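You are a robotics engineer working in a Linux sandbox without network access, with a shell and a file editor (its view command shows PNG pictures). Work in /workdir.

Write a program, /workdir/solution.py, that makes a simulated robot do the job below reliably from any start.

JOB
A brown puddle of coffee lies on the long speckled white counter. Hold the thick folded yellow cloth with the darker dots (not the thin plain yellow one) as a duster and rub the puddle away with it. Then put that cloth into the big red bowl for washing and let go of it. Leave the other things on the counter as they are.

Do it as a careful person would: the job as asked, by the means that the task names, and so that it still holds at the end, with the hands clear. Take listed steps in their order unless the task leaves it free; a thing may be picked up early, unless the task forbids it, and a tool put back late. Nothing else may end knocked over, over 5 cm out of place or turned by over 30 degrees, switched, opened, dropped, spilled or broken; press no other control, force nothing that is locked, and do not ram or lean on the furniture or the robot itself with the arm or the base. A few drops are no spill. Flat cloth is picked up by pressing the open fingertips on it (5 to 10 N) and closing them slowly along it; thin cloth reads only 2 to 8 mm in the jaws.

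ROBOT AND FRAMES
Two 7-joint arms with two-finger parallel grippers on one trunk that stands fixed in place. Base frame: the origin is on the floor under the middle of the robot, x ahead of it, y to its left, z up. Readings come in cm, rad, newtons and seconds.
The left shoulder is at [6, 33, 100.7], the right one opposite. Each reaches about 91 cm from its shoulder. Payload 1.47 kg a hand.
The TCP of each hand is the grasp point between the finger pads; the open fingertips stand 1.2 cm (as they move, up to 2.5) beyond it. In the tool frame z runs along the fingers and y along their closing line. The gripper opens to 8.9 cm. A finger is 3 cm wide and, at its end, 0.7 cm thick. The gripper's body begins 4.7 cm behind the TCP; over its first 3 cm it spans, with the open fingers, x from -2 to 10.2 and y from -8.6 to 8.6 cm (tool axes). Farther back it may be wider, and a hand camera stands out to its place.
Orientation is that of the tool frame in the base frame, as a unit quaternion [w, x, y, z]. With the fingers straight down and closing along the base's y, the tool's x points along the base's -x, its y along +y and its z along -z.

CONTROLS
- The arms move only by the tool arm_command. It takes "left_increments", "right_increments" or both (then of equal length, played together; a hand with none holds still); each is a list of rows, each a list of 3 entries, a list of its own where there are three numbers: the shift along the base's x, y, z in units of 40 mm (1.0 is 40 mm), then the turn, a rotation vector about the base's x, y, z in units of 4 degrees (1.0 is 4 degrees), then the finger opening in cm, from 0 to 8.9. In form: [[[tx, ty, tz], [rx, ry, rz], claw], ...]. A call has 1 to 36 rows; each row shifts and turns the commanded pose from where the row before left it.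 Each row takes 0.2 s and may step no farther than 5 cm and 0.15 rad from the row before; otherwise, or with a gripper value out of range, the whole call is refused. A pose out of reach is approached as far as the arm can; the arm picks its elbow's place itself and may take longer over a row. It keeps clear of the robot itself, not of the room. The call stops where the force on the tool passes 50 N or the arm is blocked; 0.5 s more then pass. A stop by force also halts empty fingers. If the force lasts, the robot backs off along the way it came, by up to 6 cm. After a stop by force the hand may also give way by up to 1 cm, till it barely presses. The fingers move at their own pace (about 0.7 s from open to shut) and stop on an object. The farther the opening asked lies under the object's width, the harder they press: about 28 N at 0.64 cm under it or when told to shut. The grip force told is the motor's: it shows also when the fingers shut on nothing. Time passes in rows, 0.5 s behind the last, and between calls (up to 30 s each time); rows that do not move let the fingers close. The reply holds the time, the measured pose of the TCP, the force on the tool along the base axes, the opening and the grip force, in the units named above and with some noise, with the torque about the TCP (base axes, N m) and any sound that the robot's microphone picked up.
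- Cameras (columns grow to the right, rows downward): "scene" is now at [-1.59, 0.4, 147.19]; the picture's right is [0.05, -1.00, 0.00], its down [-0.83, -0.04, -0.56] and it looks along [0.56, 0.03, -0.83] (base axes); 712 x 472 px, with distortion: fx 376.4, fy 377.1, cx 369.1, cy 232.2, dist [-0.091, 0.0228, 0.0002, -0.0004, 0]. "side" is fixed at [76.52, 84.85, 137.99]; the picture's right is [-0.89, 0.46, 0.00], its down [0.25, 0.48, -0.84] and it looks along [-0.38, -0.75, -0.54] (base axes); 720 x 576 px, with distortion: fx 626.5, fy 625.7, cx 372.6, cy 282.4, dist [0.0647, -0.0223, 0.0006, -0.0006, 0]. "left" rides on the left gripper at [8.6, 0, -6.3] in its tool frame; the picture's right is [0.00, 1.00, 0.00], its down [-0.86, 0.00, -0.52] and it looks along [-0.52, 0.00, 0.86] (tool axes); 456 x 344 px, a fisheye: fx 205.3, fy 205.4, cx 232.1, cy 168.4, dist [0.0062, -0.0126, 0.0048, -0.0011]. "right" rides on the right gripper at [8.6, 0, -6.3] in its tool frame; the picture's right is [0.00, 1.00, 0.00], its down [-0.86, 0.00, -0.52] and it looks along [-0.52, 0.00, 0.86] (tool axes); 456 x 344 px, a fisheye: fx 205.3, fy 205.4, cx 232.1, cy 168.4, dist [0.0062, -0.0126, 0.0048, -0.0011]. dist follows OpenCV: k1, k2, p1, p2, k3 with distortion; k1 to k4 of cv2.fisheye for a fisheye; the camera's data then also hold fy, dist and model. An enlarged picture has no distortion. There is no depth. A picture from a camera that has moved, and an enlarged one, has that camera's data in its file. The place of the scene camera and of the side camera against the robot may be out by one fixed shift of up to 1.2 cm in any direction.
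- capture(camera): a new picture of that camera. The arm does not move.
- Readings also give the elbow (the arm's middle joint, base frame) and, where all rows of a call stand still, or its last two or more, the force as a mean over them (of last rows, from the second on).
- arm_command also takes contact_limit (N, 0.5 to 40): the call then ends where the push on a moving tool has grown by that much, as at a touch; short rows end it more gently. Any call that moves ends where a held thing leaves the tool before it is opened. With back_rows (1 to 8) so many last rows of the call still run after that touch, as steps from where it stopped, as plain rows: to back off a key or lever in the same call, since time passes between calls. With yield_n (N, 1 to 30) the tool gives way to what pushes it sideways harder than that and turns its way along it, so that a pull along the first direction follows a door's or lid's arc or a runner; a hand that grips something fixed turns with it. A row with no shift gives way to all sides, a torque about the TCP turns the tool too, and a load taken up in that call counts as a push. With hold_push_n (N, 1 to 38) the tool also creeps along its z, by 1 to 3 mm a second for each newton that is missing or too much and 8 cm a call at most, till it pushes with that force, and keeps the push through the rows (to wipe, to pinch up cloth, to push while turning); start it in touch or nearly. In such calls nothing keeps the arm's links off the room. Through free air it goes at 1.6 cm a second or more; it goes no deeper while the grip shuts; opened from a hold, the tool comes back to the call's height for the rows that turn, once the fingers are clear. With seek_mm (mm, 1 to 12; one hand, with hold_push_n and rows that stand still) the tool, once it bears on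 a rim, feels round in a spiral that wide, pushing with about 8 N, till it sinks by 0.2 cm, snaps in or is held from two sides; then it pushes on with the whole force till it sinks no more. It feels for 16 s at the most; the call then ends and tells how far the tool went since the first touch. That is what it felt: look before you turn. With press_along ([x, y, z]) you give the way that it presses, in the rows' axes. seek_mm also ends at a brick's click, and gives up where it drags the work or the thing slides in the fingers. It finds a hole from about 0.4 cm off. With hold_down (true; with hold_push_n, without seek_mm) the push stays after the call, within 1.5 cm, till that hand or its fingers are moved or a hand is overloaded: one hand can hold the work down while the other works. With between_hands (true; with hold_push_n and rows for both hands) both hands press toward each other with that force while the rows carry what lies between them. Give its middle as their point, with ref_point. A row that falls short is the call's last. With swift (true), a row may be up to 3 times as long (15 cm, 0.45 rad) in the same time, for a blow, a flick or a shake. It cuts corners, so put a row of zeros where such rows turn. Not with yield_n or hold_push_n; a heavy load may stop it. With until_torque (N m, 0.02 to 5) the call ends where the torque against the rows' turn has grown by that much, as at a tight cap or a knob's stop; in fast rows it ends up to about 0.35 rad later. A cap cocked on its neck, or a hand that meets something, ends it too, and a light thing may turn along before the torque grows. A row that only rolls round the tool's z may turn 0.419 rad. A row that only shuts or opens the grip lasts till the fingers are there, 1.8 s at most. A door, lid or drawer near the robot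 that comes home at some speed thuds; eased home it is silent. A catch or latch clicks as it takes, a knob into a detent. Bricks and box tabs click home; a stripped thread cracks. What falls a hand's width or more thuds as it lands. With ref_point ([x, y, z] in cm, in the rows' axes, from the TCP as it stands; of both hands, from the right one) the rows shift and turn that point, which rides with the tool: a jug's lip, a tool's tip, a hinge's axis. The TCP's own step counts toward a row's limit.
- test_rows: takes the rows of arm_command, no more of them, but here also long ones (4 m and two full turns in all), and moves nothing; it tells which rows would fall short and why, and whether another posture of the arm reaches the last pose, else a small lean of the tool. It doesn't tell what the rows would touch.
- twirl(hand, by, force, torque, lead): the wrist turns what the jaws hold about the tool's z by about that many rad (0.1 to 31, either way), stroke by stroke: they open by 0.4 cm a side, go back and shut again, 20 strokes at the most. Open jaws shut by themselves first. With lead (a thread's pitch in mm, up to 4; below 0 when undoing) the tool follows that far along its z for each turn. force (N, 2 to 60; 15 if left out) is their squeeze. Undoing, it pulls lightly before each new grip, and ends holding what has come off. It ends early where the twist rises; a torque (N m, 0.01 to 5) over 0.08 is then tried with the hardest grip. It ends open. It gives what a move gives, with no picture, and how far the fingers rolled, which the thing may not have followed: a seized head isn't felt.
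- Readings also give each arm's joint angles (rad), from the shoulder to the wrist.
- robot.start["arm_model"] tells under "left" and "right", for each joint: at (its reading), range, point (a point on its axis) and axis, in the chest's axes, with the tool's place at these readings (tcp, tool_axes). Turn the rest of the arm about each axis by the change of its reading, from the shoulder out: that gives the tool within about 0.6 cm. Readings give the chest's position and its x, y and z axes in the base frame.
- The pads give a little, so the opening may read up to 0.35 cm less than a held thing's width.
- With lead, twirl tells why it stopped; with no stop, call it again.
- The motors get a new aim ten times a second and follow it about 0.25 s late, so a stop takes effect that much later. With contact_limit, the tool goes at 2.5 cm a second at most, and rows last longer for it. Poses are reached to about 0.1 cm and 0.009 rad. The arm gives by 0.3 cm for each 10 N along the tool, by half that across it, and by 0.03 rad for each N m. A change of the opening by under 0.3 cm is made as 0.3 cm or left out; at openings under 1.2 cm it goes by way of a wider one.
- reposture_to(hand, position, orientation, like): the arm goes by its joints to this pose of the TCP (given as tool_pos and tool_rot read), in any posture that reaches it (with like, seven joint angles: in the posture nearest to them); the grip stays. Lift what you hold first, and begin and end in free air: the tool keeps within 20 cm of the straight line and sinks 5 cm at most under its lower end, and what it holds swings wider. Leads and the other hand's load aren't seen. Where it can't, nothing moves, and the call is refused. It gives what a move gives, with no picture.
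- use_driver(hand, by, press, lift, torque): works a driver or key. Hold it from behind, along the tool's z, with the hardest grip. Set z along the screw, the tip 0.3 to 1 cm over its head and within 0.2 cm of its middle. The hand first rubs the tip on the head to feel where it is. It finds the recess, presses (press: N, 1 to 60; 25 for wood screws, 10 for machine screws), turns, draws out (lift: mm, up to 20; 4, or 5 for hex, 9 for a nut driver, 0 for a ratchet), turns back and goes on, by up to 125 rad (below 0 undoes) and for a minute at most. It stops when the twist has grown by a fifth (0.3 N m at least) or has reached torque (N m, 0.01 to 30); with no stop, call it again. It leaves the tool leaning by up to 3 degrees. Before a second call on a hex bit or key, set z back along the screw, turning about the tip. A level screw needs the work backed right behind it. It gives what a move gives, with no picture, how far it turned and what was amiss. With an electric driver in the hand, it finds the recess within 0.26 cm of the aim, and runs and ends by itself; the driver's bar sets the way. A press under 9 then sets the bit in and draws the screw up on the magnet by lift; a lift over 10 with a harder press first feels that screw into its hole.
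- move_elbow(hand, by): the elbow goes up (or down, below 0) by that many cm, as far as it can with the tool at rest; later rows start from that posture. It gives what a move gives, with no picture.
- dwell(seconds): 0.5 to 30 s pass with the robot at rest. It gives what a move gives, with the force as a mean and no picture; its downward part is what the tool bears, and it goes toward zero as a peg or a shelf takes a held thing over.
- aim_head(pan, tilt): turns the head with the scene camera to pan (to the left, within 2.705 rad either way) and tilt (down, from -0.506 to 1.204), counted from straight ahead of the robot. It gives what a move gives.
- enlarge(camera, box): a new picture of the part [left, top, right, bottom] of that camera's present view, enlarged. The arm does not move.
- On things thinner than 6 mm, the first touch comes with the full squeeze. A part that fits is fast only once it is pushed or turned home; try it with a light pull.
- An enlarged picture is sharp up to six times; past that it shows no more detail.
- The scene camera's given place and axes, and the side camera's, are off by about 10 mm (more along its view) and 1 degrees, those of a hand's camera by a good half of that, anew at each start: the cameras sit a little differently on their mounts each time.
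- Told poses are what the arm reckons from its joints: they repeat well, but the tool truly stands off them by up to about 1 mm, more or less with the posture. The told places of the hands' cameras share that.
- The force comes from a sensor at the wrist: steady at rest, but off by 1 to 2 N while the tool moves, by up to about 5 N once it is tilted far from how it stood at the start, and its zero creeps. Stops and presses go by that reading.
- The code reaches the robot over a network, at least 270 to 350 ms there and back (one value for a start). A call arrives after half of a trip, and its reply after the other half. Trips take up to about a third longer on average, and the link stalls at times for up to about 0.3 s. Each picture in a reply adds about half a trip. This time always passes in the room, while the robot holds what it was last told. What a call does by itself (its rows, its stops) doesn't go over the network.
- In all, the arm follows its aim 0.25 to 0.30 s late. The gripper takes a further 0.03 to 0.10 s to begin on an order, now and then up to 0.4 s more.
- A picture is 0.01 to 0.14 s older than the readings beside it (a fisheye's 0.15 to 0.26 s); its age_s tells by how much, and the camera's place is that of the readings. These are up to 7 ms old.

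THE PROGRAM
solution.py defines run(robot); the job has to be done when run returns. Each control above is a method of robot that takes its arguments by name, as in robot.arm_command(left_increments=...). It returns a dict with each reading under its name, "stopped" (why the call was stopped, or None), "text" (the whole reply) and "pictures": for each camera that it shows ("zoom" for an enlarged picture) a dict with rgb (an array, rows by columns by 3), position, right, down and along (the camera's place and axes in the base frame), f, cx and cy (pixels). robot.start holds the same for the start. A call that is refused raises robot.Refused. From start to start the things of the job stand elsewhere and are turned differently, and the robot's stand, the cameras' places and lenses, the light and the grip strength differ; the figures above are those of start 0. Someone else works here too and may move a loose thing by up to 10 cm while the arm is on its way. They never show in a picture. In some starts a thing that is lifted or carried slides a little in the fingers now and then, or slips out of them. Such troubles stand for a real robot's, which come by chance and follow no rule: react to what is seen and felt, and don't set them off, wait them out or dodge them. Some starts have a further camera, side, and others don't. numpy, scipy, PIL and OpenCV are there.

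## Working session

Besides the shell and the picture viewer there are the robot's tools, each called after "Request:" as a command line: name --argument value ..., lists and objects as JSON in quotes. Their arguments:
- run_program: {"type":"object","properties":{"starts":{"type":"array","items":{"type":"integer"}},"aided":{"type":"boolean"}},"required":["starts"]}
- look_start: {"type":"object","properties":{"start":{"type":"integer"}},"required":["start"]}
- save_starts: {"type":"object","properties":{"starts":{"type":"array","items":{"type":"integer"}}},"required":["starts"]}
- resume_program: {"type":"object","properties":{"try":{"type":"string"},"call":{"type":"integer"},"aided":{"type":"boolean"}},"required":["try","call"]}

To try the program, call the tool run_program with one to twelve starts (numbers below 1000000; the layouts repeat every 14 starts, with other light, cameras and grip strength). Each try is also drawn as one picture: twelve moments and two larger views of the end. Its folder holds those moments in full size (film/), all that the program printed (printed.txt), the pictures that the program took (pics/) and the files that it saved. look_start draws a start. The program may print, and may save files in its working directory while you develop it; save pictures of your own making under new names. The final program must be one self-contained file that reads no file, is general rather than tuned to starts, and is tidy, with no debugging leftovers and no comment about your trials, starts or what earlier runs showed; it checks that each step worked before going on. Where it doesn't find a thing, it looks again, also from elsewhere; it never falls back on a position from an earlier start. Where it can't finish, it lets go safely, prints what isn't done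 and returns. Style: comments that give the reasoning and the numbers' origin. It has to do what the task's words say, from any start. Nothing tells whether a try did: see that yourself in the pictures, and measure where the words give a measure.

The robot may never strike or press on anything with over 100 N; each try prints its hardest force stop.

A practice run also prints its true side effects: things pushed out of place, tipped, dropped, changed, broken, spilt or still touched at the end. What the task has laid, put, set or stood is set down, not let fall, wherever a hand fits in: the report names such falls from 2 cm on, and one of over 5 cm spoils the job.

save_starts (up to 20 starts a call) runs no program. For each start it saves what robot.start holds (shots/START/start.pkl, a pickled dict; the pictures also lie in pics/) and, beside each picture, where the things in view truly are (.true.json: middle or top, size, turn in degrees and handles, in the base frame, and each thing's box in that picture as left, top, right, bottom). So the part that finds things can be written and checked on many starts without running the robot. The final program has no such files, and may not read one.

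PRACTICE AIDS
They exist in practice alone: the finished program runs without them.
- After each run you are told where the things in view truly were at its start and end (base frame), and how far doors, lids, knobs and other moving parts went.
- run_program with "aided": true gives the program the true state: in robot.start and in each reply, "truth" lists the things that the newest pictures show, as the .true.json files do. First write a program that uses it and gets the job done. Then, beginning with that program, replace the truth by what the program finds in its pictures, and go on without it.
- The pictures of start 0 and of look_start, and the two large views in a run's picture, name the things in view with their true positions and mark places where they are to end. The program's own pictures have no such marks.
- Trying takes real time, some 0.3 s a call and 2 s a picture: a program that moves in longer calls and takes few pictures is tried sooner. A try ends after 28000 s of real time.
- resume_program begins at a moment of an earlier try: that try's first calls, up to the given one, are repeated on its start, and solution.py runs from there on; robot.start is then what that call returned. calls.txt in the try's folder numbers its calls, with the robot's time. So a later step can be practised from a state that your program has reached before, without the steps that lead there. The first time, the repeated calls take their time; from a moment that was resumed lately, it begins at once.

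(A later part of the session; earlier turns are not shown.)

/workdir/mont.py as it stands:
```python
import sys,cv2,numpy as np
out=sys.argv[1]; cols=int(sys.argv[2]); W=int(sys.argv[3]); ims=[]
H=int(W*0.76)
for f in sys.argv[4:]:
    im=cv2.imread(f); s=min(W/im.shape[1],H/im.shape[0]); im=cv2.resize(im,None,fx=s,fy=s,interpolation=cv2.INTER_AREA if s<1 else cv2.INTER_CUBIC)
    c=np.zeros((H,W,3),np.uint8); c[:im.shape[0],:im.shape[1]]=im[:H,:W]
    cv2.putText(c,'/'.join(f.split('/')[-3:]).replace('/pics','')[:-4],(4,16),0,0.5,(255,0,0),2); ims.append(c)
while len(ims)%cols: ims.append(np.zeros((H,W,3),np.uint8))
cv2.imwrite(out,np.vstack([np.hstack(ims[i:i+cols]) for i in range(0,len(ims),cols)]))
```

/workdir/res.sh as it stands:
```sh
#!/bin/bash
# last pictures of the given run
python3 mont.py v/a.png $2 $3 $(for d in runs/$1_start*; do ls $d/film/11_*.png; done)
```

Request:
resume_program --try "035_start4008" --call 69

```text
start 4008: the program ran to its end; ended at 194 s after 18 calls; force stops 0; side effects: folded cloth is still touched; picture: runs/036_start4008/film.png
truly, at the start (base frame, cm): folded cleaning cloth middle [55.1, -28.9, 81.0], turned -2.0 degrees; drip bowl middle [55.9, 30.0, 84.5], turned -89.0 degrees
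truly, at the end (base frame, cm): folded cleaning cloth middle [57.8, 28.6, 100.0], turned -178.0 degrees; drip bowl middle [55.9, 30.0, 84.5], turned -89.0 degrees; worn toothbrush head middle [80.8, 13.0, 99.2], turned -90.0 degrees; comb middle [76.0, -46.5, 80.2], turned -92.0 degrees; bangle middle [77.0, -28.8, 80.8], turned 180.0 degrees; toothbrush middle [82.8, -39.6, 80.8], turned -88.0 degrees; powder compact lid middle [77.0, 29.5, 81.5], turned to -0.0 degrees (shut 0.0, open 115.0); electric toothbrush button middle [79.3, 13.0, 89.0], slid to -0.0 (shut 0.0, open 0.3); powder compact middle [77.0, 29.5, 80.5], turned -100.0 degrees; rechargeable battery middle [78.5, 20.0, 82.4], turned -90.0 degrees; folded glasses middle [79.0, -18.0, 82.1], turned -100.0 degrees; electric toothbrush middle [81.0, 13.0, 87.8], turned -90.0 degrees; rechargeable battery middle [81.5, 25.0, 82.4], turned -90.0 degrees; nail polish cap middle [77.0, 52.0, 85.9], turned -85.0 degrees; ultraviolet steriliser start button middle [92.9, -37.5, 83.3], slid to -0.0 (shut 0.0, open 0.3); wax warmer dial middle [88.4, -57.0, 84.5], turned to -0.0 degrees (shut 0.0, open 180.0)
truly, parts that move: ultrasonic cleaner start button slides from 0 (shut) to 3 (open) mm: -0 at the start, -0 to -0 on the way, -0 at the end; counter top middle drawer slides from 0 (shut) to 550 (open) mm: 0 at the start, 0 to 0 on the way, 0 at the end; wax warmer dial turns from 0 (shut) to 180 (open) degrees: -0 at the start, -0 to -0 on the way, -0 at the end; counter top right drawer slides from 0 (shut) to 550 (open) mm: 0 at the start, 0 to 0 on the way, 0 at the end; electric toothbrush button slides from 0 (shut) to 3 (open) mm: -0 at the start, -0 to -0 on the way, -0 at the end; wax pot handle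 turns from -90 (shut) to 90 (open) degrees: -90 at the start, -90 to -90 on the way, -90 at the end; ultraviolet steriliser lid turns from 0 (shut) to 105 (open) degrees: -0 at the start, -0 to -0 on the way, -0 at the end; ultrasonic cleaner lid turns from 0 (shut) to 105 (open) degrees: -0 at the start, -0 to -0 on the way, -0 at the end
[ 58.03  45.   109.67] [ 58.02  45.06 109.62] err deg 0.3 [-1.27  0.84  1.51  1.24 -0.33  1.71 -3.05] [ 18.  53. 120.]
[ 58.03  54.   109.67] [ 58.02  54.   109.69] err deg 0.1 [-1.11  1.11  1.77  0.83 -0.76  2.04 -3.06] [ 22.  54. 115.]
[ 46.03  52.   109.67] [ 46.01  51.97 109.74] err deg 0.4 [-1.66  1.21  2.02  1.53 -0.64  1.93 -2.88] [  8.  60. 113.]
[ 44.03  40.   109.67] [ 44.07  40.06 109.66] err deg 0.2 [-1.71  1.24  2.12  1.88 -0.56  1.72 -2.64] [  7.  60. 113.]
[ 44.03  20.   109.67] [ 44.08  19.96 109.71] err deg 0.2 [-1.49  1.09  2.15  2.1  -0.5   1.37 -2.32] [ 12.  57. 117.]
[ 64.03  20.   109.67] [ 63.97  19.95 109.69] err deg 0.3 [-0.82  0.98  1.65  1.27 -0.57  1.51 -2.56] [ 26.  47. 117.]
[ 66.03  35.   109.67] [ 66.03  34.92 109.69] err deg 0.6 [-0.83  1.01  1.55  0.93 -0.58  1.77 -2.84] [ 27.  48. 116.]
[ 64.03  48.   109.67] [ 63.99  48.07 109.64] err deg 0.3 [-0.74  1.12  1.77  0.46 -0.94  2.09 -3.06] [ 29.  47. 114.]
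[ 58.03  29.7  109.67] [ 58.03  29.68 109.71] err deg 0.3 [-1.04  1.35  2.11  1.48 -0.92  1.8  -2.41] [ 24.  55. 110.]
```

```bash
cd /workdir && cp main.py solution.py && awk 'length>120' solution.py; python3 -m pyflakes solution.py 2>&1 | head; grep -n -i -E "trial|start [0-9]|debug|earlier|open\(" solution.py; sed -n 368,392p solution.py; md5sum solution.py
```

```text
python3.13: No module named pyflakes
    def look_at_cloth(self):
        """See cloth and edge in one picture from over the edge, so that the camera's error cancels."""
        turn = pointing_down(-30)  # mid-range for the right wrist
        for _ in range(4):
            y = self.cloth[1]
            self.right.go([self.edge + 2, y, self.top + 28] - turn.apply(CAMERA), turn, OPEN, slack=6)
            pic = self.right.look()
            cloth = find_cloth(pic, self.top, around(self.cloth, 30), least_dots=5)  # it may lie doubled
            if cloth is None:
                self.cloth = self.search('dotted cloth', lambda view: find_cloth(view, self.top)).centre
                continue
            self.cloth = cloth.centre
            if abs(cloth.centre[1] - y) < 6:
                self.edge = find_edge(pic, self.top, (self.edge - 4, self.edge + 10, y - 22, y + 22)) or self.edge
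                puddle = find_puddle(pic, self.top, around(self.puddle.mean(0), 15))
                if puddle is not None and len(puddle) > 0.75 * len(self.puddle):  # not hidden, not half wiped
                    self.puddle = puddle
                return cloth
        raise Setback('the cloth was not seen from above')

    def look_into_bowl(self):
        """Look down with the left hand, note whether the cloth is in the bowl, and give the cloth."""
        pic, y = self.left.look(), self.left.pos[1]
        self.follow_bowl(pic)
65f2dda3437f9f8c9929b117153c8fdd  solution.py
```

Request:
run_program --starts '[5001,5002,5003,5004,5005,5006,5007,5008,5009,5010,5011,5012]'

```text
start 5001: the program ran to its end; ended at 122 s after 52 calls; force stops 0; side effects: none; picture: runs/037_start5001/film.png
truly, at the start (base frame, cm): folded cleaning cloth middle [49.3, -20.3, 81.0], turned -48.0 degrees; drip bowl middle [49.7, 36.6, 84.5], turned -3.0 degrees; worn toothbrush head middle [70.8, 13.0, 99.2], turned -90.0 degrees; fabric plasters box middle [65.1, -6.9, 85.0], turned -89.0 degrees; electric toothbrush button middle [69.3, 13.0, 89.0], slid to -0.0 (shut 0.0, open 0.3)
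truly, at the end (base frame, cm): folded cleaning cloth middle [50.9, 36.1, 83.4], turned -173.0 degrees; drip bowl middle [49.8, 36.5, 84.5], turned -3.0 degrees; comb middle [66.0, -46.5, 80.2], turned -92.0 degrees; bangle middle [67.0, -28.8, 80.8], turned 180.0 degrees; toothbrush middle [72.8, -39.6, 80.8], turned -88.0 degrees; folded glasses middle [69.0, -18.0, 82.1], turned -100.0 degrees; ultraviolet steriliser start button middle [82.9, -37.5, 83.3], slid to -0.0 (shut 0.0, open 0.3); wax warmer dial middle [78.4, -57.0, 84.5], turned to -0.0 degrees (shut 0.0, open 180.0); worn toothbrush head middle [70.8, 13.0, 99.2], turned -90.0 degrees; fabric plasters box middle [65.1, -6.9, 85.0], turned -89.0 degrees; wax pot middle [69.5, -68.5, 83.1], turned -90.0 degrees; ultrasonic cleaner start button middle [80.3, -14.5, 85.5], slid to -0.0 (shut 0.0, open 0.3); wax pot handle middle [74.7, -68.5, 85.6], turned to -90.0 degrees (shut -90.0, open 90.0); ultraviolet steriliser lid middle [90.7, -34.0, 86.3], turned to -0.0 degrees (shut 0.0, open 105.0); ultraviolet steriliser middle [88.9, -34.0, 82.3], turned -90.0 degrees; electric toothbrush button middle [69.3, 13.0, 89.0], slid to -0.0 (shut 0.0, open 0.3)
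truly, parts that move: electric toothbrush button slides from 0 (shut) to 3 (open) mm: -0 at the start, -0 to -0 on the way, -0 at the end; ultrasonic cleaner start button slides from 0 (shut) to 3 (open) mm: -0 at the start, -0 to -0 on the way, -0 at the end; ultraviolet steriliser start button slides from 0 (shut) to 3 (open) mm: -0 at the start, -0 to -0 on the way, -0 at the end; counter top middle drawer slides from 0 (shut) to 550 (open) mm: 0 at the start, 0 to 0 on the way, 0 at the end; ultrasonic cleaner lid turns from 0 (shut) to 105 (open) degrees: -0 at the start, -0 to -0 on the way, -0 at the end; wax warmer dial turns from 0 (shut) to 180 (open) degrees: -0 at the start, -0 to -0 on the way, -0 at the end; wax pot handle turns from -90 (shut) to 90 (open) degrees: -90 at the start, -90 to -90 on the way, -90 at the end; ultraviolet steriliser lid turns from 0 (shut) to 105 (open) degrees: -0 at the start, -0 to -0 on the way, -0 at the end

start 5002: the program ran to its end; ended at 130 s after 60 calls; force stops 0; side effects: none; picture: runs/037_start5002/film.png
truly, at the start (base frame, cm): folded cleaning cloth middle [55.1, -28.9, 81.0], turned -2.0 degrees; drip bowl middle [55.9, 30.0, 84.5], turned -89.0 degrees
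truly, at the end (base frame, cm): folded cleaning cloth middle [56.0, 30.0, 84.8], turned -88.0 degrees; drip bowl middle [55.9, 30.0, 84.5], turned -89.0 degrees; comb middle [76.0, -46.5, 80.2], turned -92.0 degrees; bangle middle [77.0, -28.8, 80.8], turned 180.0 degrees; toothbrush middle [82.8, -39.6, 80.8], turned -88.0 degrees; folded glasses middle [79.0, -18.0, 82.1], turned -100.0 degrees; wax warmer dial middle [88.4, -57.0, 84.5], turned to -0.0 degrees (shut 0.0, open 180.0); ultraviolet steriliser start button middle [92.9, -37.5, 83.3], slid to -0.0 (shut 0.0, open 0.3); wax pot middle [79.5, -68.5, 83.1], turned -90.0 degrees; fabric plasters box middle [75.1, -6.9, 85.0], turned -89.0 degrees; wax pot handle middle [84.7, -68.5, 85.6], turned to -90.0 degrees (shut -90.0, open 90.0); ultrasonic cleaner start button middle [90.3, -14.5, 85.5], slid to -0.0 (shut 0.0, open 0.3); ultraviolet steriliser lid middle [100.7, -34.0, 86.3], turned to -0.0 degrees (shut 0.0, open 105.0); ultraviolet steriliser middle [98.9, -34.0, 82.3], turned -90.0 degrees
truly, parts that move: ultraviolet steriliser start button slides from 0 (shut) to 3 (open) mm: -0 at the start, -0 to -0 on the way, -0 at the end; ultrasonic cleaner start button slides from 0 (shut) to 3 (open) mm: -0 at the start, -0 to -0 on the way, -0 at the end; wax warmer dial turns from 0 (shut) to 180 (open) degrees: -0 at the start, -0 to -0 on the way, -0 at the end; counter top middle drawer slides from 0 (shut) to 550 (open) mm: 0 at the start, 0 to 0 on the way, 0 at the end; counter top right drawer slides from 0 (shut) to 550 (open) mm: 0 at the start, 0 to 0 on the way, 0 at the end; electric toothbrush button slides from 0 (shut) to 3 (open) mm: -0 at the start, -0 to -0 on the way, -0 at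 the end; wax pot handle turns from -90 (shut) to 90 (open) degrees: -90 at the start, -90 to -90 on the way, -90 at the end; ultraviolet steriliser lid turns from 0 (shut) to 105 (open) degrees: -0 at the start, -0 to -0 on the way, -0 at the end

start 5003: the program ran to its end; ended at 132 s after 62 calls; force stops 0; side effects: none; picture: runs/037_start5003/film.png
truly, at the start (base frame, cm): folded cleaning cloth middle [51.1, -20.1, 81.0], turned 9.0 degrees; drip bowl middle [45.5, 29.6, 84.5], turned 5.0 degrees; worn toothbrush head middle [70.8, 13.0, 99.2], turned -90.0 degrees; electric toothbrush button middle [69.3, 13.0, 89.0], slid to -0.0 (shut 0.0, open 0.3)
truly, at the end (base frame, cm): folded cleaning cloth middle [45.7, 30.2, 85.5], turned -90.0 degrees; drip bowl middle [45.5, 29.5, 84.5], turned 5.0 degrees; comb middle [66.0, -46.5, 80.2], turned -92.0 degrees; bangle middle [67.0, -28.8, 80.8], turned 180.0 degrees; toothbrush middle [72.8, -39.6, 80.8], turned -88.0 degrees; folded glasses middle [69.0, -18.0, 82.1], turned -100.0 degrees; ultraviolet steriliser start button middle [82.9, -37.5, 83.3], slid to -0.0 (shut 0.0, open 0.3); wax warmer dial middle [78.4, -57.0, 84.5], turned to -0.0 degrees (shut 0.0, open 180.0); worn toothbrush head middle [70.8, 13.0, 99.2], turned -90.0 degrees; fabric plasters box middle [65.1, -6.9, 85.0], turned -89.0 degrees; wax pot middle [69.5, -68.5, 83.1], turned -90.0 degrees; ultrasonic cleaner start button middle [80.3, -14.5, 85.5], slid to -0.0 (shut 0.0, open 0.3); ultraviolet steriliser lid middle [90.7, -34.0, 86.3], turned to -0.0 degrees (shut 0.0, open 105.0); electric toothbrush button middle [69.3, 13.0, 89.0], slid to -0.0 (shut 0.0, open 0.3); ultraviolet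 steriliser middle [88.9, -34.0, 82.3], turned -90.0 degrees
truly, parts that move: electric toothbrush button slides from 0 (shut) to 3 (open) mm: -0 at the start, -0 to -0 on the way, -0 at the end; ultrasonic cleaner start button slides from 0 (shut) to 3 (open) mm: -0 at the start, -0 to -0 on the way, -0 at the end; ultraviolet steriliser start button slides from 0 (shut) to 3 (open) mm: -0 at the start, -0 to -0 on the way, -0 at the end; counter top middle drawer slides from 0 (shut) to 550 (open) mm: 0 at the start, 0 to 0 on the way, 0 at the end; ultrasonic cleaner lid turns from 0 (shut) to 105 (open) degrees: -0 at the start, -0 to -0 on the way, -0 at the end; wax warmer dial turns from 0 (shut) to 180 (open) degrees: -0 at the start, -0 to -0 on the way, -0 at the end; wax pot handle turns from -90 (shut) to 90 (open) degrees: -90 at the start, -90 to -90 on the way, -90 at the end; ultraviolet steriliser lid turns from 0 (shut) to 105 (open) degrees: -0 at the start, -0 to -0 on the way, -0 at the end

start 5004: the program ran to its end; ended at 123 s after 52 calls; force stops 0; side effects: none; picture: runs/037_start5004/film.png
truly, at the start (base frame, cm): folded cleaning cloth middle [50.6, -48.3, 81.0], turned 162.0 degrees; drip bowl middle [53.0, 21.0, 84.5], turned -8.0 degrees; worn toothbrush head middle [75.8, 8.0, 99.2], turned -90.0 degrees; electric toothbrush button middle [74.3, 8.0, 89.0], slid to -0.0 (shut 0.0, open 0.3)
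truly, at the end (base frame, cm): folded cleaning cloth middle [51.8, 21.7, 85.3], turned 89.0 degrees; drip bowl middle [52.4, 21.0, 84.5], turned -7.0 degrees; comb middle [71.0, -51.5, 80.2], turned -92.0 degrees; bangle middle [72.0, -33.8, 80.8], turned 180.0 degrees; toothbrush middle [77.8, -44.6, 80.8], turned -88.0 degrees; folded glasses middle [74.0, -23.0, 82.1], turned -100.0 degrees; wax warmer dial middle [83.4, -62.0, 84.5], turned to -0.0 degrees (shut 0.0, open 180.0); ultraviolet steriliser start button middle [87.9, -42.5, 83.3], slid to -0.0 (shut 0.0, open 0.3); worn toothbrush head middle [75.8, 8.0, 99.2], turned -90.0 degrees; fabric plasters box middle [70.1, -11.9, 85.0], turned -89.0 degrees; wax pot middle [74.5, -73.5, 83.1], turned -90.0 degrees; electric toothbrush button middle [74.3, 8.0, 89.0], slid to -0.0 (shut 0.0, open 0.3); ultrasonic cleaner start button middle [85.3, -19.5, 85.5], slid to -0.0 (shut 0.0, open 0.3); ultraviolet steriliser lid middle [95.7, -39.0, 86.3], turned to -0.0 degrees (shut 0.0, open 105.0)
truly, parts that move: electric toothbrush button slides from 0 (shut) to 3 (open) mm: -0 at the start, -0 to -0 on the way, -0 at the end; wax warmer dial turns from 0 (shut) to 180 (open) degrees: -0 at the start, -0 to -0 on the way, -0 at the end; wax pot handle turns from -90 (shut) to 90 (open) degrees: -90 at the start, -90 to -90 on the way, -90 at the end; ultraviolet steriliser start button slides from 0 (shut) to 3 (open) mm: -0 at the start, -0 to -0 on the way, -0 at the end; counter top right drawer slides from 0 (shut) to 550 (open) mm: 0 at the start, 0 to 0 on the way, 0 at the end; counter top middle drawer slides from 0 (shut) to 550 (open) mm: 0 at the start, 0 to 0 on the way, 0 at the end; ultrasonic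 cleaner start button slides from 0 (shut) to 3 (open) mm: -0 at the start, -0 to -0 on the way, -0 at the end; ultraviolet steriliser lid turns from 0 (shut) to 105 (open) degrees: -0 at the start, -0 to -0 on the way, -0 at the end

start 5005: the program ran to its end; ended at 138 s after 64 calls; force stops 0; side effects: none; picture: runs/037_start5005/film.png
truly, at the start (base frame, cm): folded cleaning cloth middle [51.2, -28.6, 81.0], turned -23.0 degrees; drip bowl middle [52.0, 25.8, 84.5], turned 72.0 degrees; worn toothbrush head middle [75.8, 13.0, 99.2], turned -90.0 degrees; fabric plasters box middle [70.1, -6.9, 85.0], turned -89.0 degrees; electric toothbrush button middle [74.3, 13.0, 89.0], slid to -0.0 (shut 0.0, open 0.3)
truly, at the end (base frame, cm): folded cleaning cloth middle [52.1, 26.4, 85.1], turned -83.0 degrees; drip bowl middle [52.3, 25.8, 84.5], turned 71.0 degrees; comb middle [71.0, -46.5, 80.2], turned -92.0 degrees; bangle middle [72.0, -28.8, 80.8], turned 180.0 degrees; toothbrush middle [77.8, -39.6, 80.8], turned -88.0 degrees; folded glasses middle [74.0, -18.0, 82.1], turned -100.0 degrees; ultraviolet steriliser start button middle [87.9, -37.5, 83.3], slid to -0.0 (shut 0.0, open 0.3); wax warmer dial middle [83.4, -57.0, 84.5], turned to -0.0 degrees (shut 0.0, open 180.0); fabric plasters box middle [70.1, -6.9, 85.0], turned -89.0 degrees; wax pot middle [74.5, -68.5, 83.1], turned -90.0 degrees; wax pot handle middle [79.7, -68.5, 85.6], turned to -90.0 degrees (shut -90.0, open 90.0); worn toothbrush head middle [75.8, 13.0, 99.2], turned -90.0 degrees; ultrasonic cleaner start button middle [85.3, -14.5, 85.5], slid to -0.0 (shut 0.0, open 0.3); ultraviolet steriliser lid middle [95.7, -34.0, 86.3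], turned to -0.0 degrees (shut 0.0, open 105.0); ultraviolet steriliser middle [93.9, -34.0, 82.3], turned -90.0 degrees
truly, parts that move: electric toothbrush button slides from 0 (shut) to 3 (open) mm: -0 at the start, -0 to -0 on the way, -0 at the end; ultrasonic cleaner start button slides from 0 (shut) to 3 (open) mm: -0 at the start, -0 to -0 on the way, -0 at the end; wax warmer dial turns from 0 (shut) to 180 (open) degrees: -0 at the start, -0 to -0 on the way, -0 at the end; counter top middle drawer slides from 0 (shut) to 550 (open) mm: 0 at the start, 0 to 0 on the way, 0 at the end; ultraviolet steriliser lid turns from 0 (shut) to 105 (open) degrees: -0 at the start, -0 to -0 on the way, -0 at the end; counter top right drawer slides from 0 (shut) to 550 (open) mm: 0 at the start, 0 to 0 on the way, 0 at the end; wax pot handle turns from -90 (shut) to 90 (open) degrees: -90 at the start, -90 to -90 on the way, -90 at the end; ultraviolet steriliser start button slides from 0 (shut) to 3 (open) mm: -0 at the start, -0 to -0 on the way, -0 at the end

start 5006: the program ran to its end; ended at 128 s after 60 calls; force stops 0; side effects: none; picture: runs/037_start5006/film.png
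truly, at the start (base frame, cm): folded cleaning cloth middle [44.5, -40.6, 81.0], turned -168.0 degrees; drip bowl middle [45.2, 21.5, 84.5], turned -85.0 degrees; worn toothbrush head middle [70.8, 13.0, 99.2], turned -90.0 degrees; electric toothbrush button middle [69.3, 13.0, 89.0], slid to -0.0 (shut 0.0, open 0.3); fabric plasters box middle [65.1, -6.9, 85.0], turned -89.0 degrees; measuring jug middle [67.4, 0.2, 85.8], turned 20.0 degrees; folded glasses middle [69.0, -18.0, 82.1], turned -100.0 degrees; bangle middle [67.0, -28.8, 80.8], turned 180.0 degrees; electric toothbrush middle [71.0, 13.0, 87.8], turned -90.0 degrees; rechargeable battery middle [68.5, 20.0, 82.4], turned -90.0 degrees
truly, at the end (base frame, cm): folded cleaning cloth middle [44.0, 21.3, 84.2], turned 86.0 degrees; drip bowl middle [44.5, 21.4, 84.5], turned -82.0 degrees; comb middle [66.0, -46.5, 80.2], turned -92.0 degrees; bangle middle [67.0, -28.8, 80.8], turned 180.0 degrees; toothbrush middle [72.8, -39.6, 80.8], turned -88.0 degrees; worn toothbrush head middle [70.8, 13.0, 99.2], turned -90.0 degrees; folded glasses middle [69.0, -18.0, 82.1], turned -100.0 degrees; electric toothbrush button middle [69.3, 13.0, 89.0], slid to -0.0 (shut 0.0, open 0.3); ultraviolet steriliser start button middle [82.9, -37.5, 83.3], slid to -0.0 (shut 0.0, open 0.3); wax warmer dial middle [78.4, -57.0, 84.5], turned to -0.0 degrees (shut 0.0, open 180.0); fabric plasters box middle [65.1, -6.9, 85.0], turned -89.0 degrees; measuring jug middle [67.4, 0.2, 85.8], turned 20.0 degrees; electric toothbrush middle [71.0, 13.0, 87.8], turned -90.0 degrees; ultrasonic cleaner start button middle [80.3, -14.5, 85.5], slid to -0.0 (shut 0.0, open 0.3); wax pot middle [69.5, -68.5, 83.1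], turned -90.0 degrees; wax pot handle middle [74.7, -68.5, 85.6], turned to -90.0 degrees (shut -90.0, open 90.0)
truly, parts that move: electric toothbrush button slides from 0 (shut) to 3 (open) mm: -0 at the start, -0 to -0 on the way, -0 at the end; wax warmer dial turns from 0 (shut) to 180 (open) degrees: -0 at the start, -0 to -0 on the way, -0 at the end; wax pot handle turns from -90 (shut) to 90 (open) degrees: -90 at the start, -90 to -90 on the way, -90 at the end; counter top right drawer slides from 0 (shut) to 550 (open) mm: 0 at the start, 0 to 0 on the way, 0 at the end; counter top middle drawer slides from 0 (shut) to 550 (open) mm: 0 at the start, 0 to 0 on the way, 0 at the end; ultrasonic cleaner start button slides from 0 (shut) to 3 (open) mm: -0 at the start, -0 to -0 on the way, -0 at the end; ultraviolet steriliser lid turns from 0 (shut) to 105 (open) degrees: -0 at the start, -0 to -0 on the way, -0 at the end; ultraviolet steriliser start button slides from 0 (shut) to 3 (open) mm: -0 at the start, -0 to -0 on the way, -0 at the end

start 5007: the program ran to its end; ended at 137 s after 62 calls; force stops 0; side effects: none; picture: runs/037_start5007/film.png
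truly, at the start (base frame, cm): folded cleaning cloth middle [53.5, -52.5, 81.0], turned -80.0 degrees; drip bowl middle [51.4, 40.6, 84.5], turned -85.0 degrees; worn toothbrush head middle [75.8, 8.0, 99.2], turned -90.0 degrees
truly, at the end (base frame, cm): folded cleaning cloth middle [51.2, 40.0, 83.7], turned 178.0 degrees; drip bowl middle [51.7, 40.1, 84.5], turned -87.0 degrees; comb middle [71.0, -51.5, 80.2], turned -92.0 degrees; bangle middle [72.0, -33.8, 80.8], turned 180.0 degrees; toothbrush middle [77.8, -44.6, 80.8], turned -88.0 degrees; folded glasses middle [74.0, -23.0, 82.1], turned -100.0 degrees; wax warmer dial middle [83.4, -62.0, 84.5], turned to -0.0 degrees (shut 0.0, open 180.0); ultraviolet steriliser start button middle [87.9, -42.5, 83.3], slid to -0.0 (shut 0.0, open 0.3); wax pot middle [74.5, -73.5, 83.1], turned -90.0 degrees; wax pot handle middle [79.7, -73.5, 85.6], turned to -90.0 degrees (shut -90.0, open 90.0); fabric plasters box middle [70.1, -11.9, 85.0], turned -89.0 degrees; ultrasonic cleaner start button middle [85.3, -19.5, 85.5], slid to -0.0 (shut 0.0, open 0.3); ultraviolet steriliser lid middle [95.7, -39.0, 86.3], turned to -0.0 degrees (shut 0.0, open 105.0); worn toothbrush head middle [75.8, 8.0, 99.2], turned -90.0 degrees; ultraviolet steriliser middle [93.9, -39.0, 82.3], turned -90.0 degrees
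truly, parts that move: wax pot handle turns from -90 (shut) to 90 (open) degrees: -90 at the start, -90 to -90 on the way, -90 at the end; wax warmer dial turns from 0 (shut) to 180 (open) degrees: -0 at the start, -0 to -0 on the way, -0 at the end; counter top right drawer slides from 0 (shut) to 550 (open) mm: 0 at the start, 0 to 0 on the way, 0 at the end; ultraviolet steriliser start button slides from 0 (shut) to 3 (open) mm: -0 at the start, -0 to -0 on the way, -0 at the end; roller heater switch turns from -9 (shut) to 9 (open) degrees: -9 at the start, -9 to -9 on the way, -9 at the end; counter second right drawer slides from 0 (shut) to 550 (open) mm: 0 at the start, 0 to 0 on the way, 0 at the end; counter top middle drawer slides from 0 (shut) to 550 (open) mm: 0 at the start, 0 to 0 on the way, 0 at the end; ultrasonic cleaner start button slides from 0 (shut) to 3 (open) mm: -0 at the start, -0 to -0 on the way, -0 at the end

start 5008: the program ran to its end; ended at 131 s after 60 calls; force stops 0; side effects: none; picture: runs/037_start5008/film.png
truly, at the start (base frame, cm): folded cleaning cloth middle [49.5, -26.7, 81.0], turned -166.0 degrees; drip bowl middle [53.8, 28.2, 84.5], turned -178.0 degrees; worn toothbrush head middle [75.8, 13.0, 99.2], turned -90.0 degrees; electric toothbrush button middle [74.3, 13.0, 89.0], slid to -0.0 (shut 0.0, open 0.3)
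truly, at the end (base frame, cm): folded cleaning cloth middle [53.8, 30.2, 84.5], turned 91.0 degrees; drip bowl middle [53.8, 28.2, 84.5], turned -178.0 degrees; comb middle [71.0, -46.5, 80.2], turned -92.0 degrees; bangle middle [72.0, -28.8, 80.8], turned 180.0 degrees; toothbrush middle [77.8, -39.6, 80.8], turned -88.0 degrees; folded glasses middle [74.0, -18.0, 82.1], turned -100.0 degrees; wax warmer dial middle [83.4, -57.0, 84.5], turned to -0.0 degrees (shut 0.0, open 180.0); ultraviolet steriliser start button middle [87.9, -37.5, 83.3], slid to -0.0 (shut 0.0, open 0.3); fabric plasters box middle [70.1, -6.9, 85.0], turned -89.0 degrees; worn toothbrush head middle [75.8, 13.0, 99.2], turned -90.0 degrees; wax pot middle [74.5, -68.5, 83.1], turned -90.0 degrees; wax pot handle middle [79.7, -68.5, 85.6], turned to -90.0 degrees (shut -90.0, open 90.0); ultrasonic cleaner start button middle [85.3, -14.5, 85.5], slid to -0.0 (shut 0.0, open 0.3); ultraviolet steriliser lid middle [95.7, -34.0, 86.3], turned to -0.0 degrees (shut 0.0, open 105.0); electric toothbrush button middle [74.3, 13.0, 89.0], slid to -0.0 (shut 0.0, open 0.3); ultraviolet steriliser middle [93.9, -34.0, 82.3], turned -90.0 degrees
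truly, parts that move: electric toothbrush button slides from 0 (shut) to 3 (open) mm: -0 at the start, -0 to -0 on the way, -0 at the end; ultrasonic cleaner start button slides from 0 (shut) to 3 (open) mm: -0 at the start, -0 to -0 on the way, -0 at the end; ultraviolet steriliser start button slides from 0 (shut) to 3 (open) mm: -0 at the start, -0 to -0 on the way, -0 at the end; wax warmer dial turns from 0 (shut) to 180 (open) degrees: -0 at the start, -0 to -0 on the way, -0 at the end; counter top middle drawer slides from 0 (shut) to 550 (open) mm: 0 at the start, 0 to 0 on the way, 0 at the end; wax pot handle turns from -90 (shut) to 90 (open) degrees: -90 at the start, -90 to -90 on the way, -90 at the end; ultraviolet steriliser lid turns from 0 (shut) to 105 (open) degrees: -0 at the start, -0 to -0 on the way, -0 at the end; powder compact lid turns from 0 (shut) to 115 (open) degrees: -0 at the start, -0 to -0 on the way, -0 at the end

start 5009: the program ran to its end; ended at 137 s after 60 calls; force stops 0; side effects: none; picture: runs/037_start5009/film.png
truly, at the start (base frame, cm): folded cleaning cloth middle [53.0, -39.0, 81.0], turned -143.0 degrees; drip bowl middle [52.0, 36.5, 84.5], turned -83.0 degrees; worn toothbrush head middle [75.8, 13.0, 99.2], turned -90.0 degrees
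truly, at the end (base frame, cm): folded cleaning cloth middle [51.5, 37.3, 85.4], turned 94.0 degrees; drip bowl middle [52.0, 36.5, 84.5], turned -83.0 degrees; comb middle [71.0, -46.5, 80.2], turned -92.0 degrees; bangle middle [72.0, -28.8, 80.8], turned 180.0 degrees; toothbrush middle [77.8, -39.6, 80.8], turned -88.0 degrees; folded glasses middle [74.0, -18.0, 82.1], turned -100.0 degrees; ultraviolet steriliser start button middle [87.9, -37.5, 83.3], slid to -0.0 (shut 0.0, open 0.3); wax warmer dial middle [83.4, -57.0, 84.5], turned to -0.0 degrees (shut 0.0, open 180.0); fabric plasters box middle [70.1, -6.9, 85.0], turned -89.0 degrees; worn toothbrush head middle [75.8, 13.0, 99.2], turned -90.0 degrees; wax pot middle [74.5, -68.5, 83.1], turned -90.0 degrees; wax pot handle middle [79.7, -68.5, 85.6], turned to -90.0 degrees (shut -90.0, open 90.0); ultrasonic cleaner start button middle [85.3, -14.5, 85.5], slid to -0.0 (shut 0.0, open 0.3); ultraviolet steriliser lid middle [95.7, -34.0, 86.3], turned to -0.0 degrees (shut 0.0, open 105.0)
truly, parts that move: wax warmer dial turns from 0 (shut) to 180 (open) degrees: -0 at the start, -0 to -0 on the way, -0 at the end; wax pot handle turns from -90 (shut) to 90 (open) degrees: -90 at the start, -90 to -90 on the way, -90 at the end; counter top right drawer slides from 0 (shut) to 550 (open) mm: 0 at the start, 0 to 0 on the way, 0 at the end; ultrasonic cleaner start button slides from 0 (shut) to 3 (open) mm: -0 at the start, -0 to -0 on the way, -0 at the end; ultraviolet steriliser lid turns from 0 (shut) to 105 (open) degrees: -0 at the start, -0 to -0 on the way, -0 at the end; counter top middle drawer slides from 0 (shut) to 550 (open) mm: 0 at the start, 0 to 0 on the way, 0 at the end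; electric toothbrush button slides from 0 (shut) to 3 (open) mm: -0 at the start, -0 to -0 on the way, -0 at the end; ultraviolet steriliser start button slides from 0 (shut) to 3 (open) mm: -0 at the start, -0 to -0 on the way, -0 at the end

start 5010: the program ran to its end; ended at 126 s after 52 calls; force stops 0; side effects: none; picture: runs/037_start5010/film.png
truly, at the start (base frame, cm): folded cleaning cloth middle [44.6, -27.2, 81.0], turned 66.0 degrees; drip bowl middle [49.0, 23.0, 84.5], turned 180.0 degrees; worn toothbrush head middle [70.8, 13.0, 99.2], turned -90.0 degrees; electric toothbrush button middle [69.3, 13.0, 89.0], slid to -0.0 (shut 0.0, open 0.3); electric toothbrush middle [71.0, 13.0, 87.8], turned -90.0 degrees; measuring jug middle [67.4, 0.2, 85.8], turned 20.0 degrees; fabric plasters box middle [65.1, -6.9, 85.0], turned -89.0 degrees; rechargeable battery middle [68.5, 20.0, 82.4], turned -90.0 degrees
truly, at the end (base frame, cm): folded cleaning cloth middle [47.6, 22.9, 83.5], turned -1.0 degrees; drip bowl middle [48.8, 22.3, 84.5], turned -178.0 degrees; comb middle [66.0, -46.5, 80.2], turned -92.0 degrees; bangle middle [67.0, -28.8, 80.8], turned 180.0 degrees; toothbrush middle [72.8, -39.6, 80.8], turned -88.0 degrees; worn toothbrush head middle [70.8, 13.0, 99.2], turned -90.0 degrees; folded glasses middle [69.0, -18.0, 82.1], turned -100.0 degrees; wax warmer dial middle [78.4, -57.0, 84.5], turned to -0.0 degrees (shut 0.0, open 180.0); ultraviolet steriliser start button middle [82.9, -37.5, 83.3], slid to -0.0 (shut 0.0, open 0.3); electric toothbrush button middle [69.3, 13.0, 89.0], slid to -0.0 (shut 0.0, open 0.3); electric toothbrush middle [71.0, 13.0, 87.8], turned -90.0 degrees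; wax pot middle [69.5, -68.5, 83.1], turned -90.0 degrees; fabric plasters box middle [65.1, -6.9, 85.0], turned -89.0 degrees; measuring jug middle [67.4, 0.2, 85.8], turned 20.0 degrees; ultrasonic cleaner start button middle [80.3, -14.5, 85.5], slid to -0.0 (shut 0.0, open 0.3); rechargeable battery middle [68.5, 20.0, 82.4], turned -90.0 degrees
truly, parts that move: electric toothbrush button slides from 0 (shut) to 3 (open) mm: -0 at the start, -0 to -0 on the way, -0 at the end; ultraviolet steriliser start button slides from 0 (shut) to 3 (open) mm: -0 at the start, -0 to -0 on the way, -0 at the end; ultrasonic cleaner start button slides from 0 (shut) to 3 (open) mm: -0 at the start, -0 to -0 on the way, -0 at the end; wax warmer dial turns from 0 (shut) to 180 (open) degrees: -0 at the start, -0 to -0 on the way, -0 at the end; counter top middle drawer slides from 0 (shut) to 550 (open) mm: 0 at the start, 0 to 0 on the way, 0 at the end; wax pot handle turns from -90 (shut) to 90 (open) degrees: -90 at the start, -90 to -90 on the way, -90 at the end; ultraviolet steriliser lid turns from 0 (shut) to 105 (open) degrees: -0 at the start, -0 to -0 on the way, -0 at the end; powder compact lid turns from 0 (shut) to 115 (open) degrees: -0 at the start, -0 to -0 on the way, -0 at the end

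start 5011: the program ran to its end; ended at 119 s after 52 calls; force stops 0; side effects: none; picture: runs/037_start5011/film.png
truly, at the start (base frame, cm): folded cleaning cloth middle [48.7, -32.5, 81.0], turned -6.0 degrees; drip bowl middle [54.0, 18.0, 84.5], turned 180.0 degrees; worn toothbrush head middle [75.8, 8.0, 99.2], turned -90.0 degrees
truly, at the end (base frame, cm): folded cleaning cloth middle [54.3, 18.0, 85.6], turned -89.0 degrees; drip bowl middle [54.3, 17.5, 84.5], turned 179.0 degrees; comb middle [71.0, -51.5, 80.2], turned -92.0 degrees; bangle middle [72.0, -33.8, 80.8], turned 180.0 degrees; toothbrush middle [77.8, -44.6, 80.8], turned -88.0 degrees; folded glasses middle [74.0, -23.0, 82.1], turned -100.0 degrees; ultraviolet steriliser start button middle [87.9, -42.5, 83.3], slid to -0.0 (shut 0.0, open 0.3); wax warmer dial middle [83.4, -62.0, 84.5], turned to -0.0 degrees (shut 0.0, open 180.0); fabric plasters box middle [70.1, -11.9, 85.0], turned -89.0 degrees; wax pot middle [74.5, -73.5, 83.1], turned -90.0 degrees; wax pot handle middle [79.7, -73.5, 85.6], turned to -90.0 degrees (shut -90.0, open 90.0); ultrasonic cleaner start button middle [85.3, -19.5, 85.5], slid to -0.0 (shut 0.0, open 0.3); ultraviolet steriliser lid middle [95.7, -39.0, 86.3], turned to -0.0 degrees (shut 0.0, open 105.0); worn toothbrush head middle [75.8, 8.0, 99.2], turned -90.0 degrees; ultraviolet steriliser middle [93.9, -39.0, 82.3], turned -90.0 degrees
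truly, parts that move: ultrasonic cleaner start button slides from 0 (shut) to 3 (open) mm: -0 at the start, -0 to -0 on the way, -0 at the end; ultraviolet steriliser start button slides from 0 (shut) to 3 (open) mm: -0 at the start, -0 to -0 on the way, -0 at the end; counter top middle drawer slides from 0 (shut) to 550 (open) mm: 0 at the start, 0 to 0 on the way, 0 at the end; electric toothbrush button slides from 0 (shut) to 3 (open) mm: -0 at the start, -0 to -0 on the way, -0 at the end; wax warmer dial turns from 0 (shut) to 180 (open) degrees: -0 at the start, -0 to -0 on the way, -0 at the end; wax pot handle turns from -90 (shut) to 90 (open) degrees: -90 at the start, -90 to -90 on the way, -90 at the end; ultraviolet steriliser lid turns from 0 (shut) to 105 (open) degrees: -0 at the start, -0 to -0 on the way, -0 at the end; powder compact lid turns from 0 (shut) to 115 (open) degrees: -0 at the start, -0 to -0 on the way, -0 at the end

start 5012: the program ran to its end; ended at 134 s after 54 calls; force stops 0; side effects: none; picture: runs/037_start5012/film.png
truly, at the start (base frame, cm): folded cleaning cloth middle [52.3, -37.7, 81.0], turned 95.0 degrees; drip bowl middle [51.1, 35.8, 84.5], turned 109.0 degrees; worn toothbrush head middle [75.8, 18.0, 99.2], turned -90.0 degrees
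truly, at the end (base frame, cm): folded cleaning cloth middle [49.4, 34.5, 83.4], turned -1.0 degrees; drip bowl middle [50.8, 34.9, 84.5], turned 112.0 degrees; comb middle [71.0, -41.5, 80.2], turned -92.0 degrees; bangle middle [72.0, -23.8, 80.8], turned 180.0 degrees; toothbrush middle [77.8, -34.6, 80.8], turned -88.0 degrees; folded glasses middle [74.0, -13.0, 82.1], turned -100.0 degrees; wax warmer dial middle [83.4, -52.0, 84.5], turned to -0.0 degrees (shut 0.0, open 180.0); ultraviolet steriliser start button middle [87.9, -32.5, 83.3], slid to -0.0 (shut 0.0, open 0.3); wax pot middle [74.5, -63.5, 83.1], turned -90.0 degrees; wax pot handle middle [79.7, -63.5, 85.6], turned to -90.0 degrees (shut -90.0, open 90.0); fabric plasters box middle [70.1, -1.9, 85.0], turned -89.0 degrees; worn toothbrush head middle [75.8, 18.0, 99.2], turned -90.0 degrees; ultrasonic cleaner start button middle [85.3, -9.5, 85.5], slid to -0.0 (shut 0.0, open 0.3); ultraviolet steriliser lid middle [95.7, -29.0, 86.3], turned to -0.0 degrees (shut 0.0, open 105.0)
truly, parts that move: wax warmer dial turns from 0 (shut) to 180 (open) degrees: -0 at the start, -0 to -0 on the way, -0 at the end; wax pot handle turns from -90 (shut) to 90 (open) degrees: -90 at the start, -90 to -90 on the way, -90 at the end; ultraviolet steriliser start button slides from 0 (shut) to 3 (open) mm: -0 at the start, -0 to -0 on the way, -0 at the end; counter top right drawer slides from 0 (shut) to 550 (open) mm: 0 at the start, 0 to 0 on the way, 0 at the end; ultrasonic cleaner start button slides from 0 (shut) to 3 (open) mm: -0 at the start, -0 to -0 on the way, -0 at the end; counter top middle drawer slides from 0 (shut) to 550 (open) mm: 0 at the start, 0 to 0 on the way, 0 at the end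; electric toothbrush button slides from 0 (shut) to 3 (open) mm: -0 at the start, -0 to -0 on the way, -0 at the end; ultraviolet steriliser lid turns from 0 (shut) to 105 (open) degrees: -0 at the start, -0 to -0 on the way, -0 at the end
```

```bash
cd /workdir && ./res.sh 037 4 480; cat runs/037_start*/printed.txt | head; ls runs/037_start5001/pics | tail -12
```

```text
045_right.json
045_right.png
048_right.json
048_right.png
056_left.json
056_left.png
057_right.json
057_right.png
062_right.json
062_right.png
067_left.json
067_left.png
```

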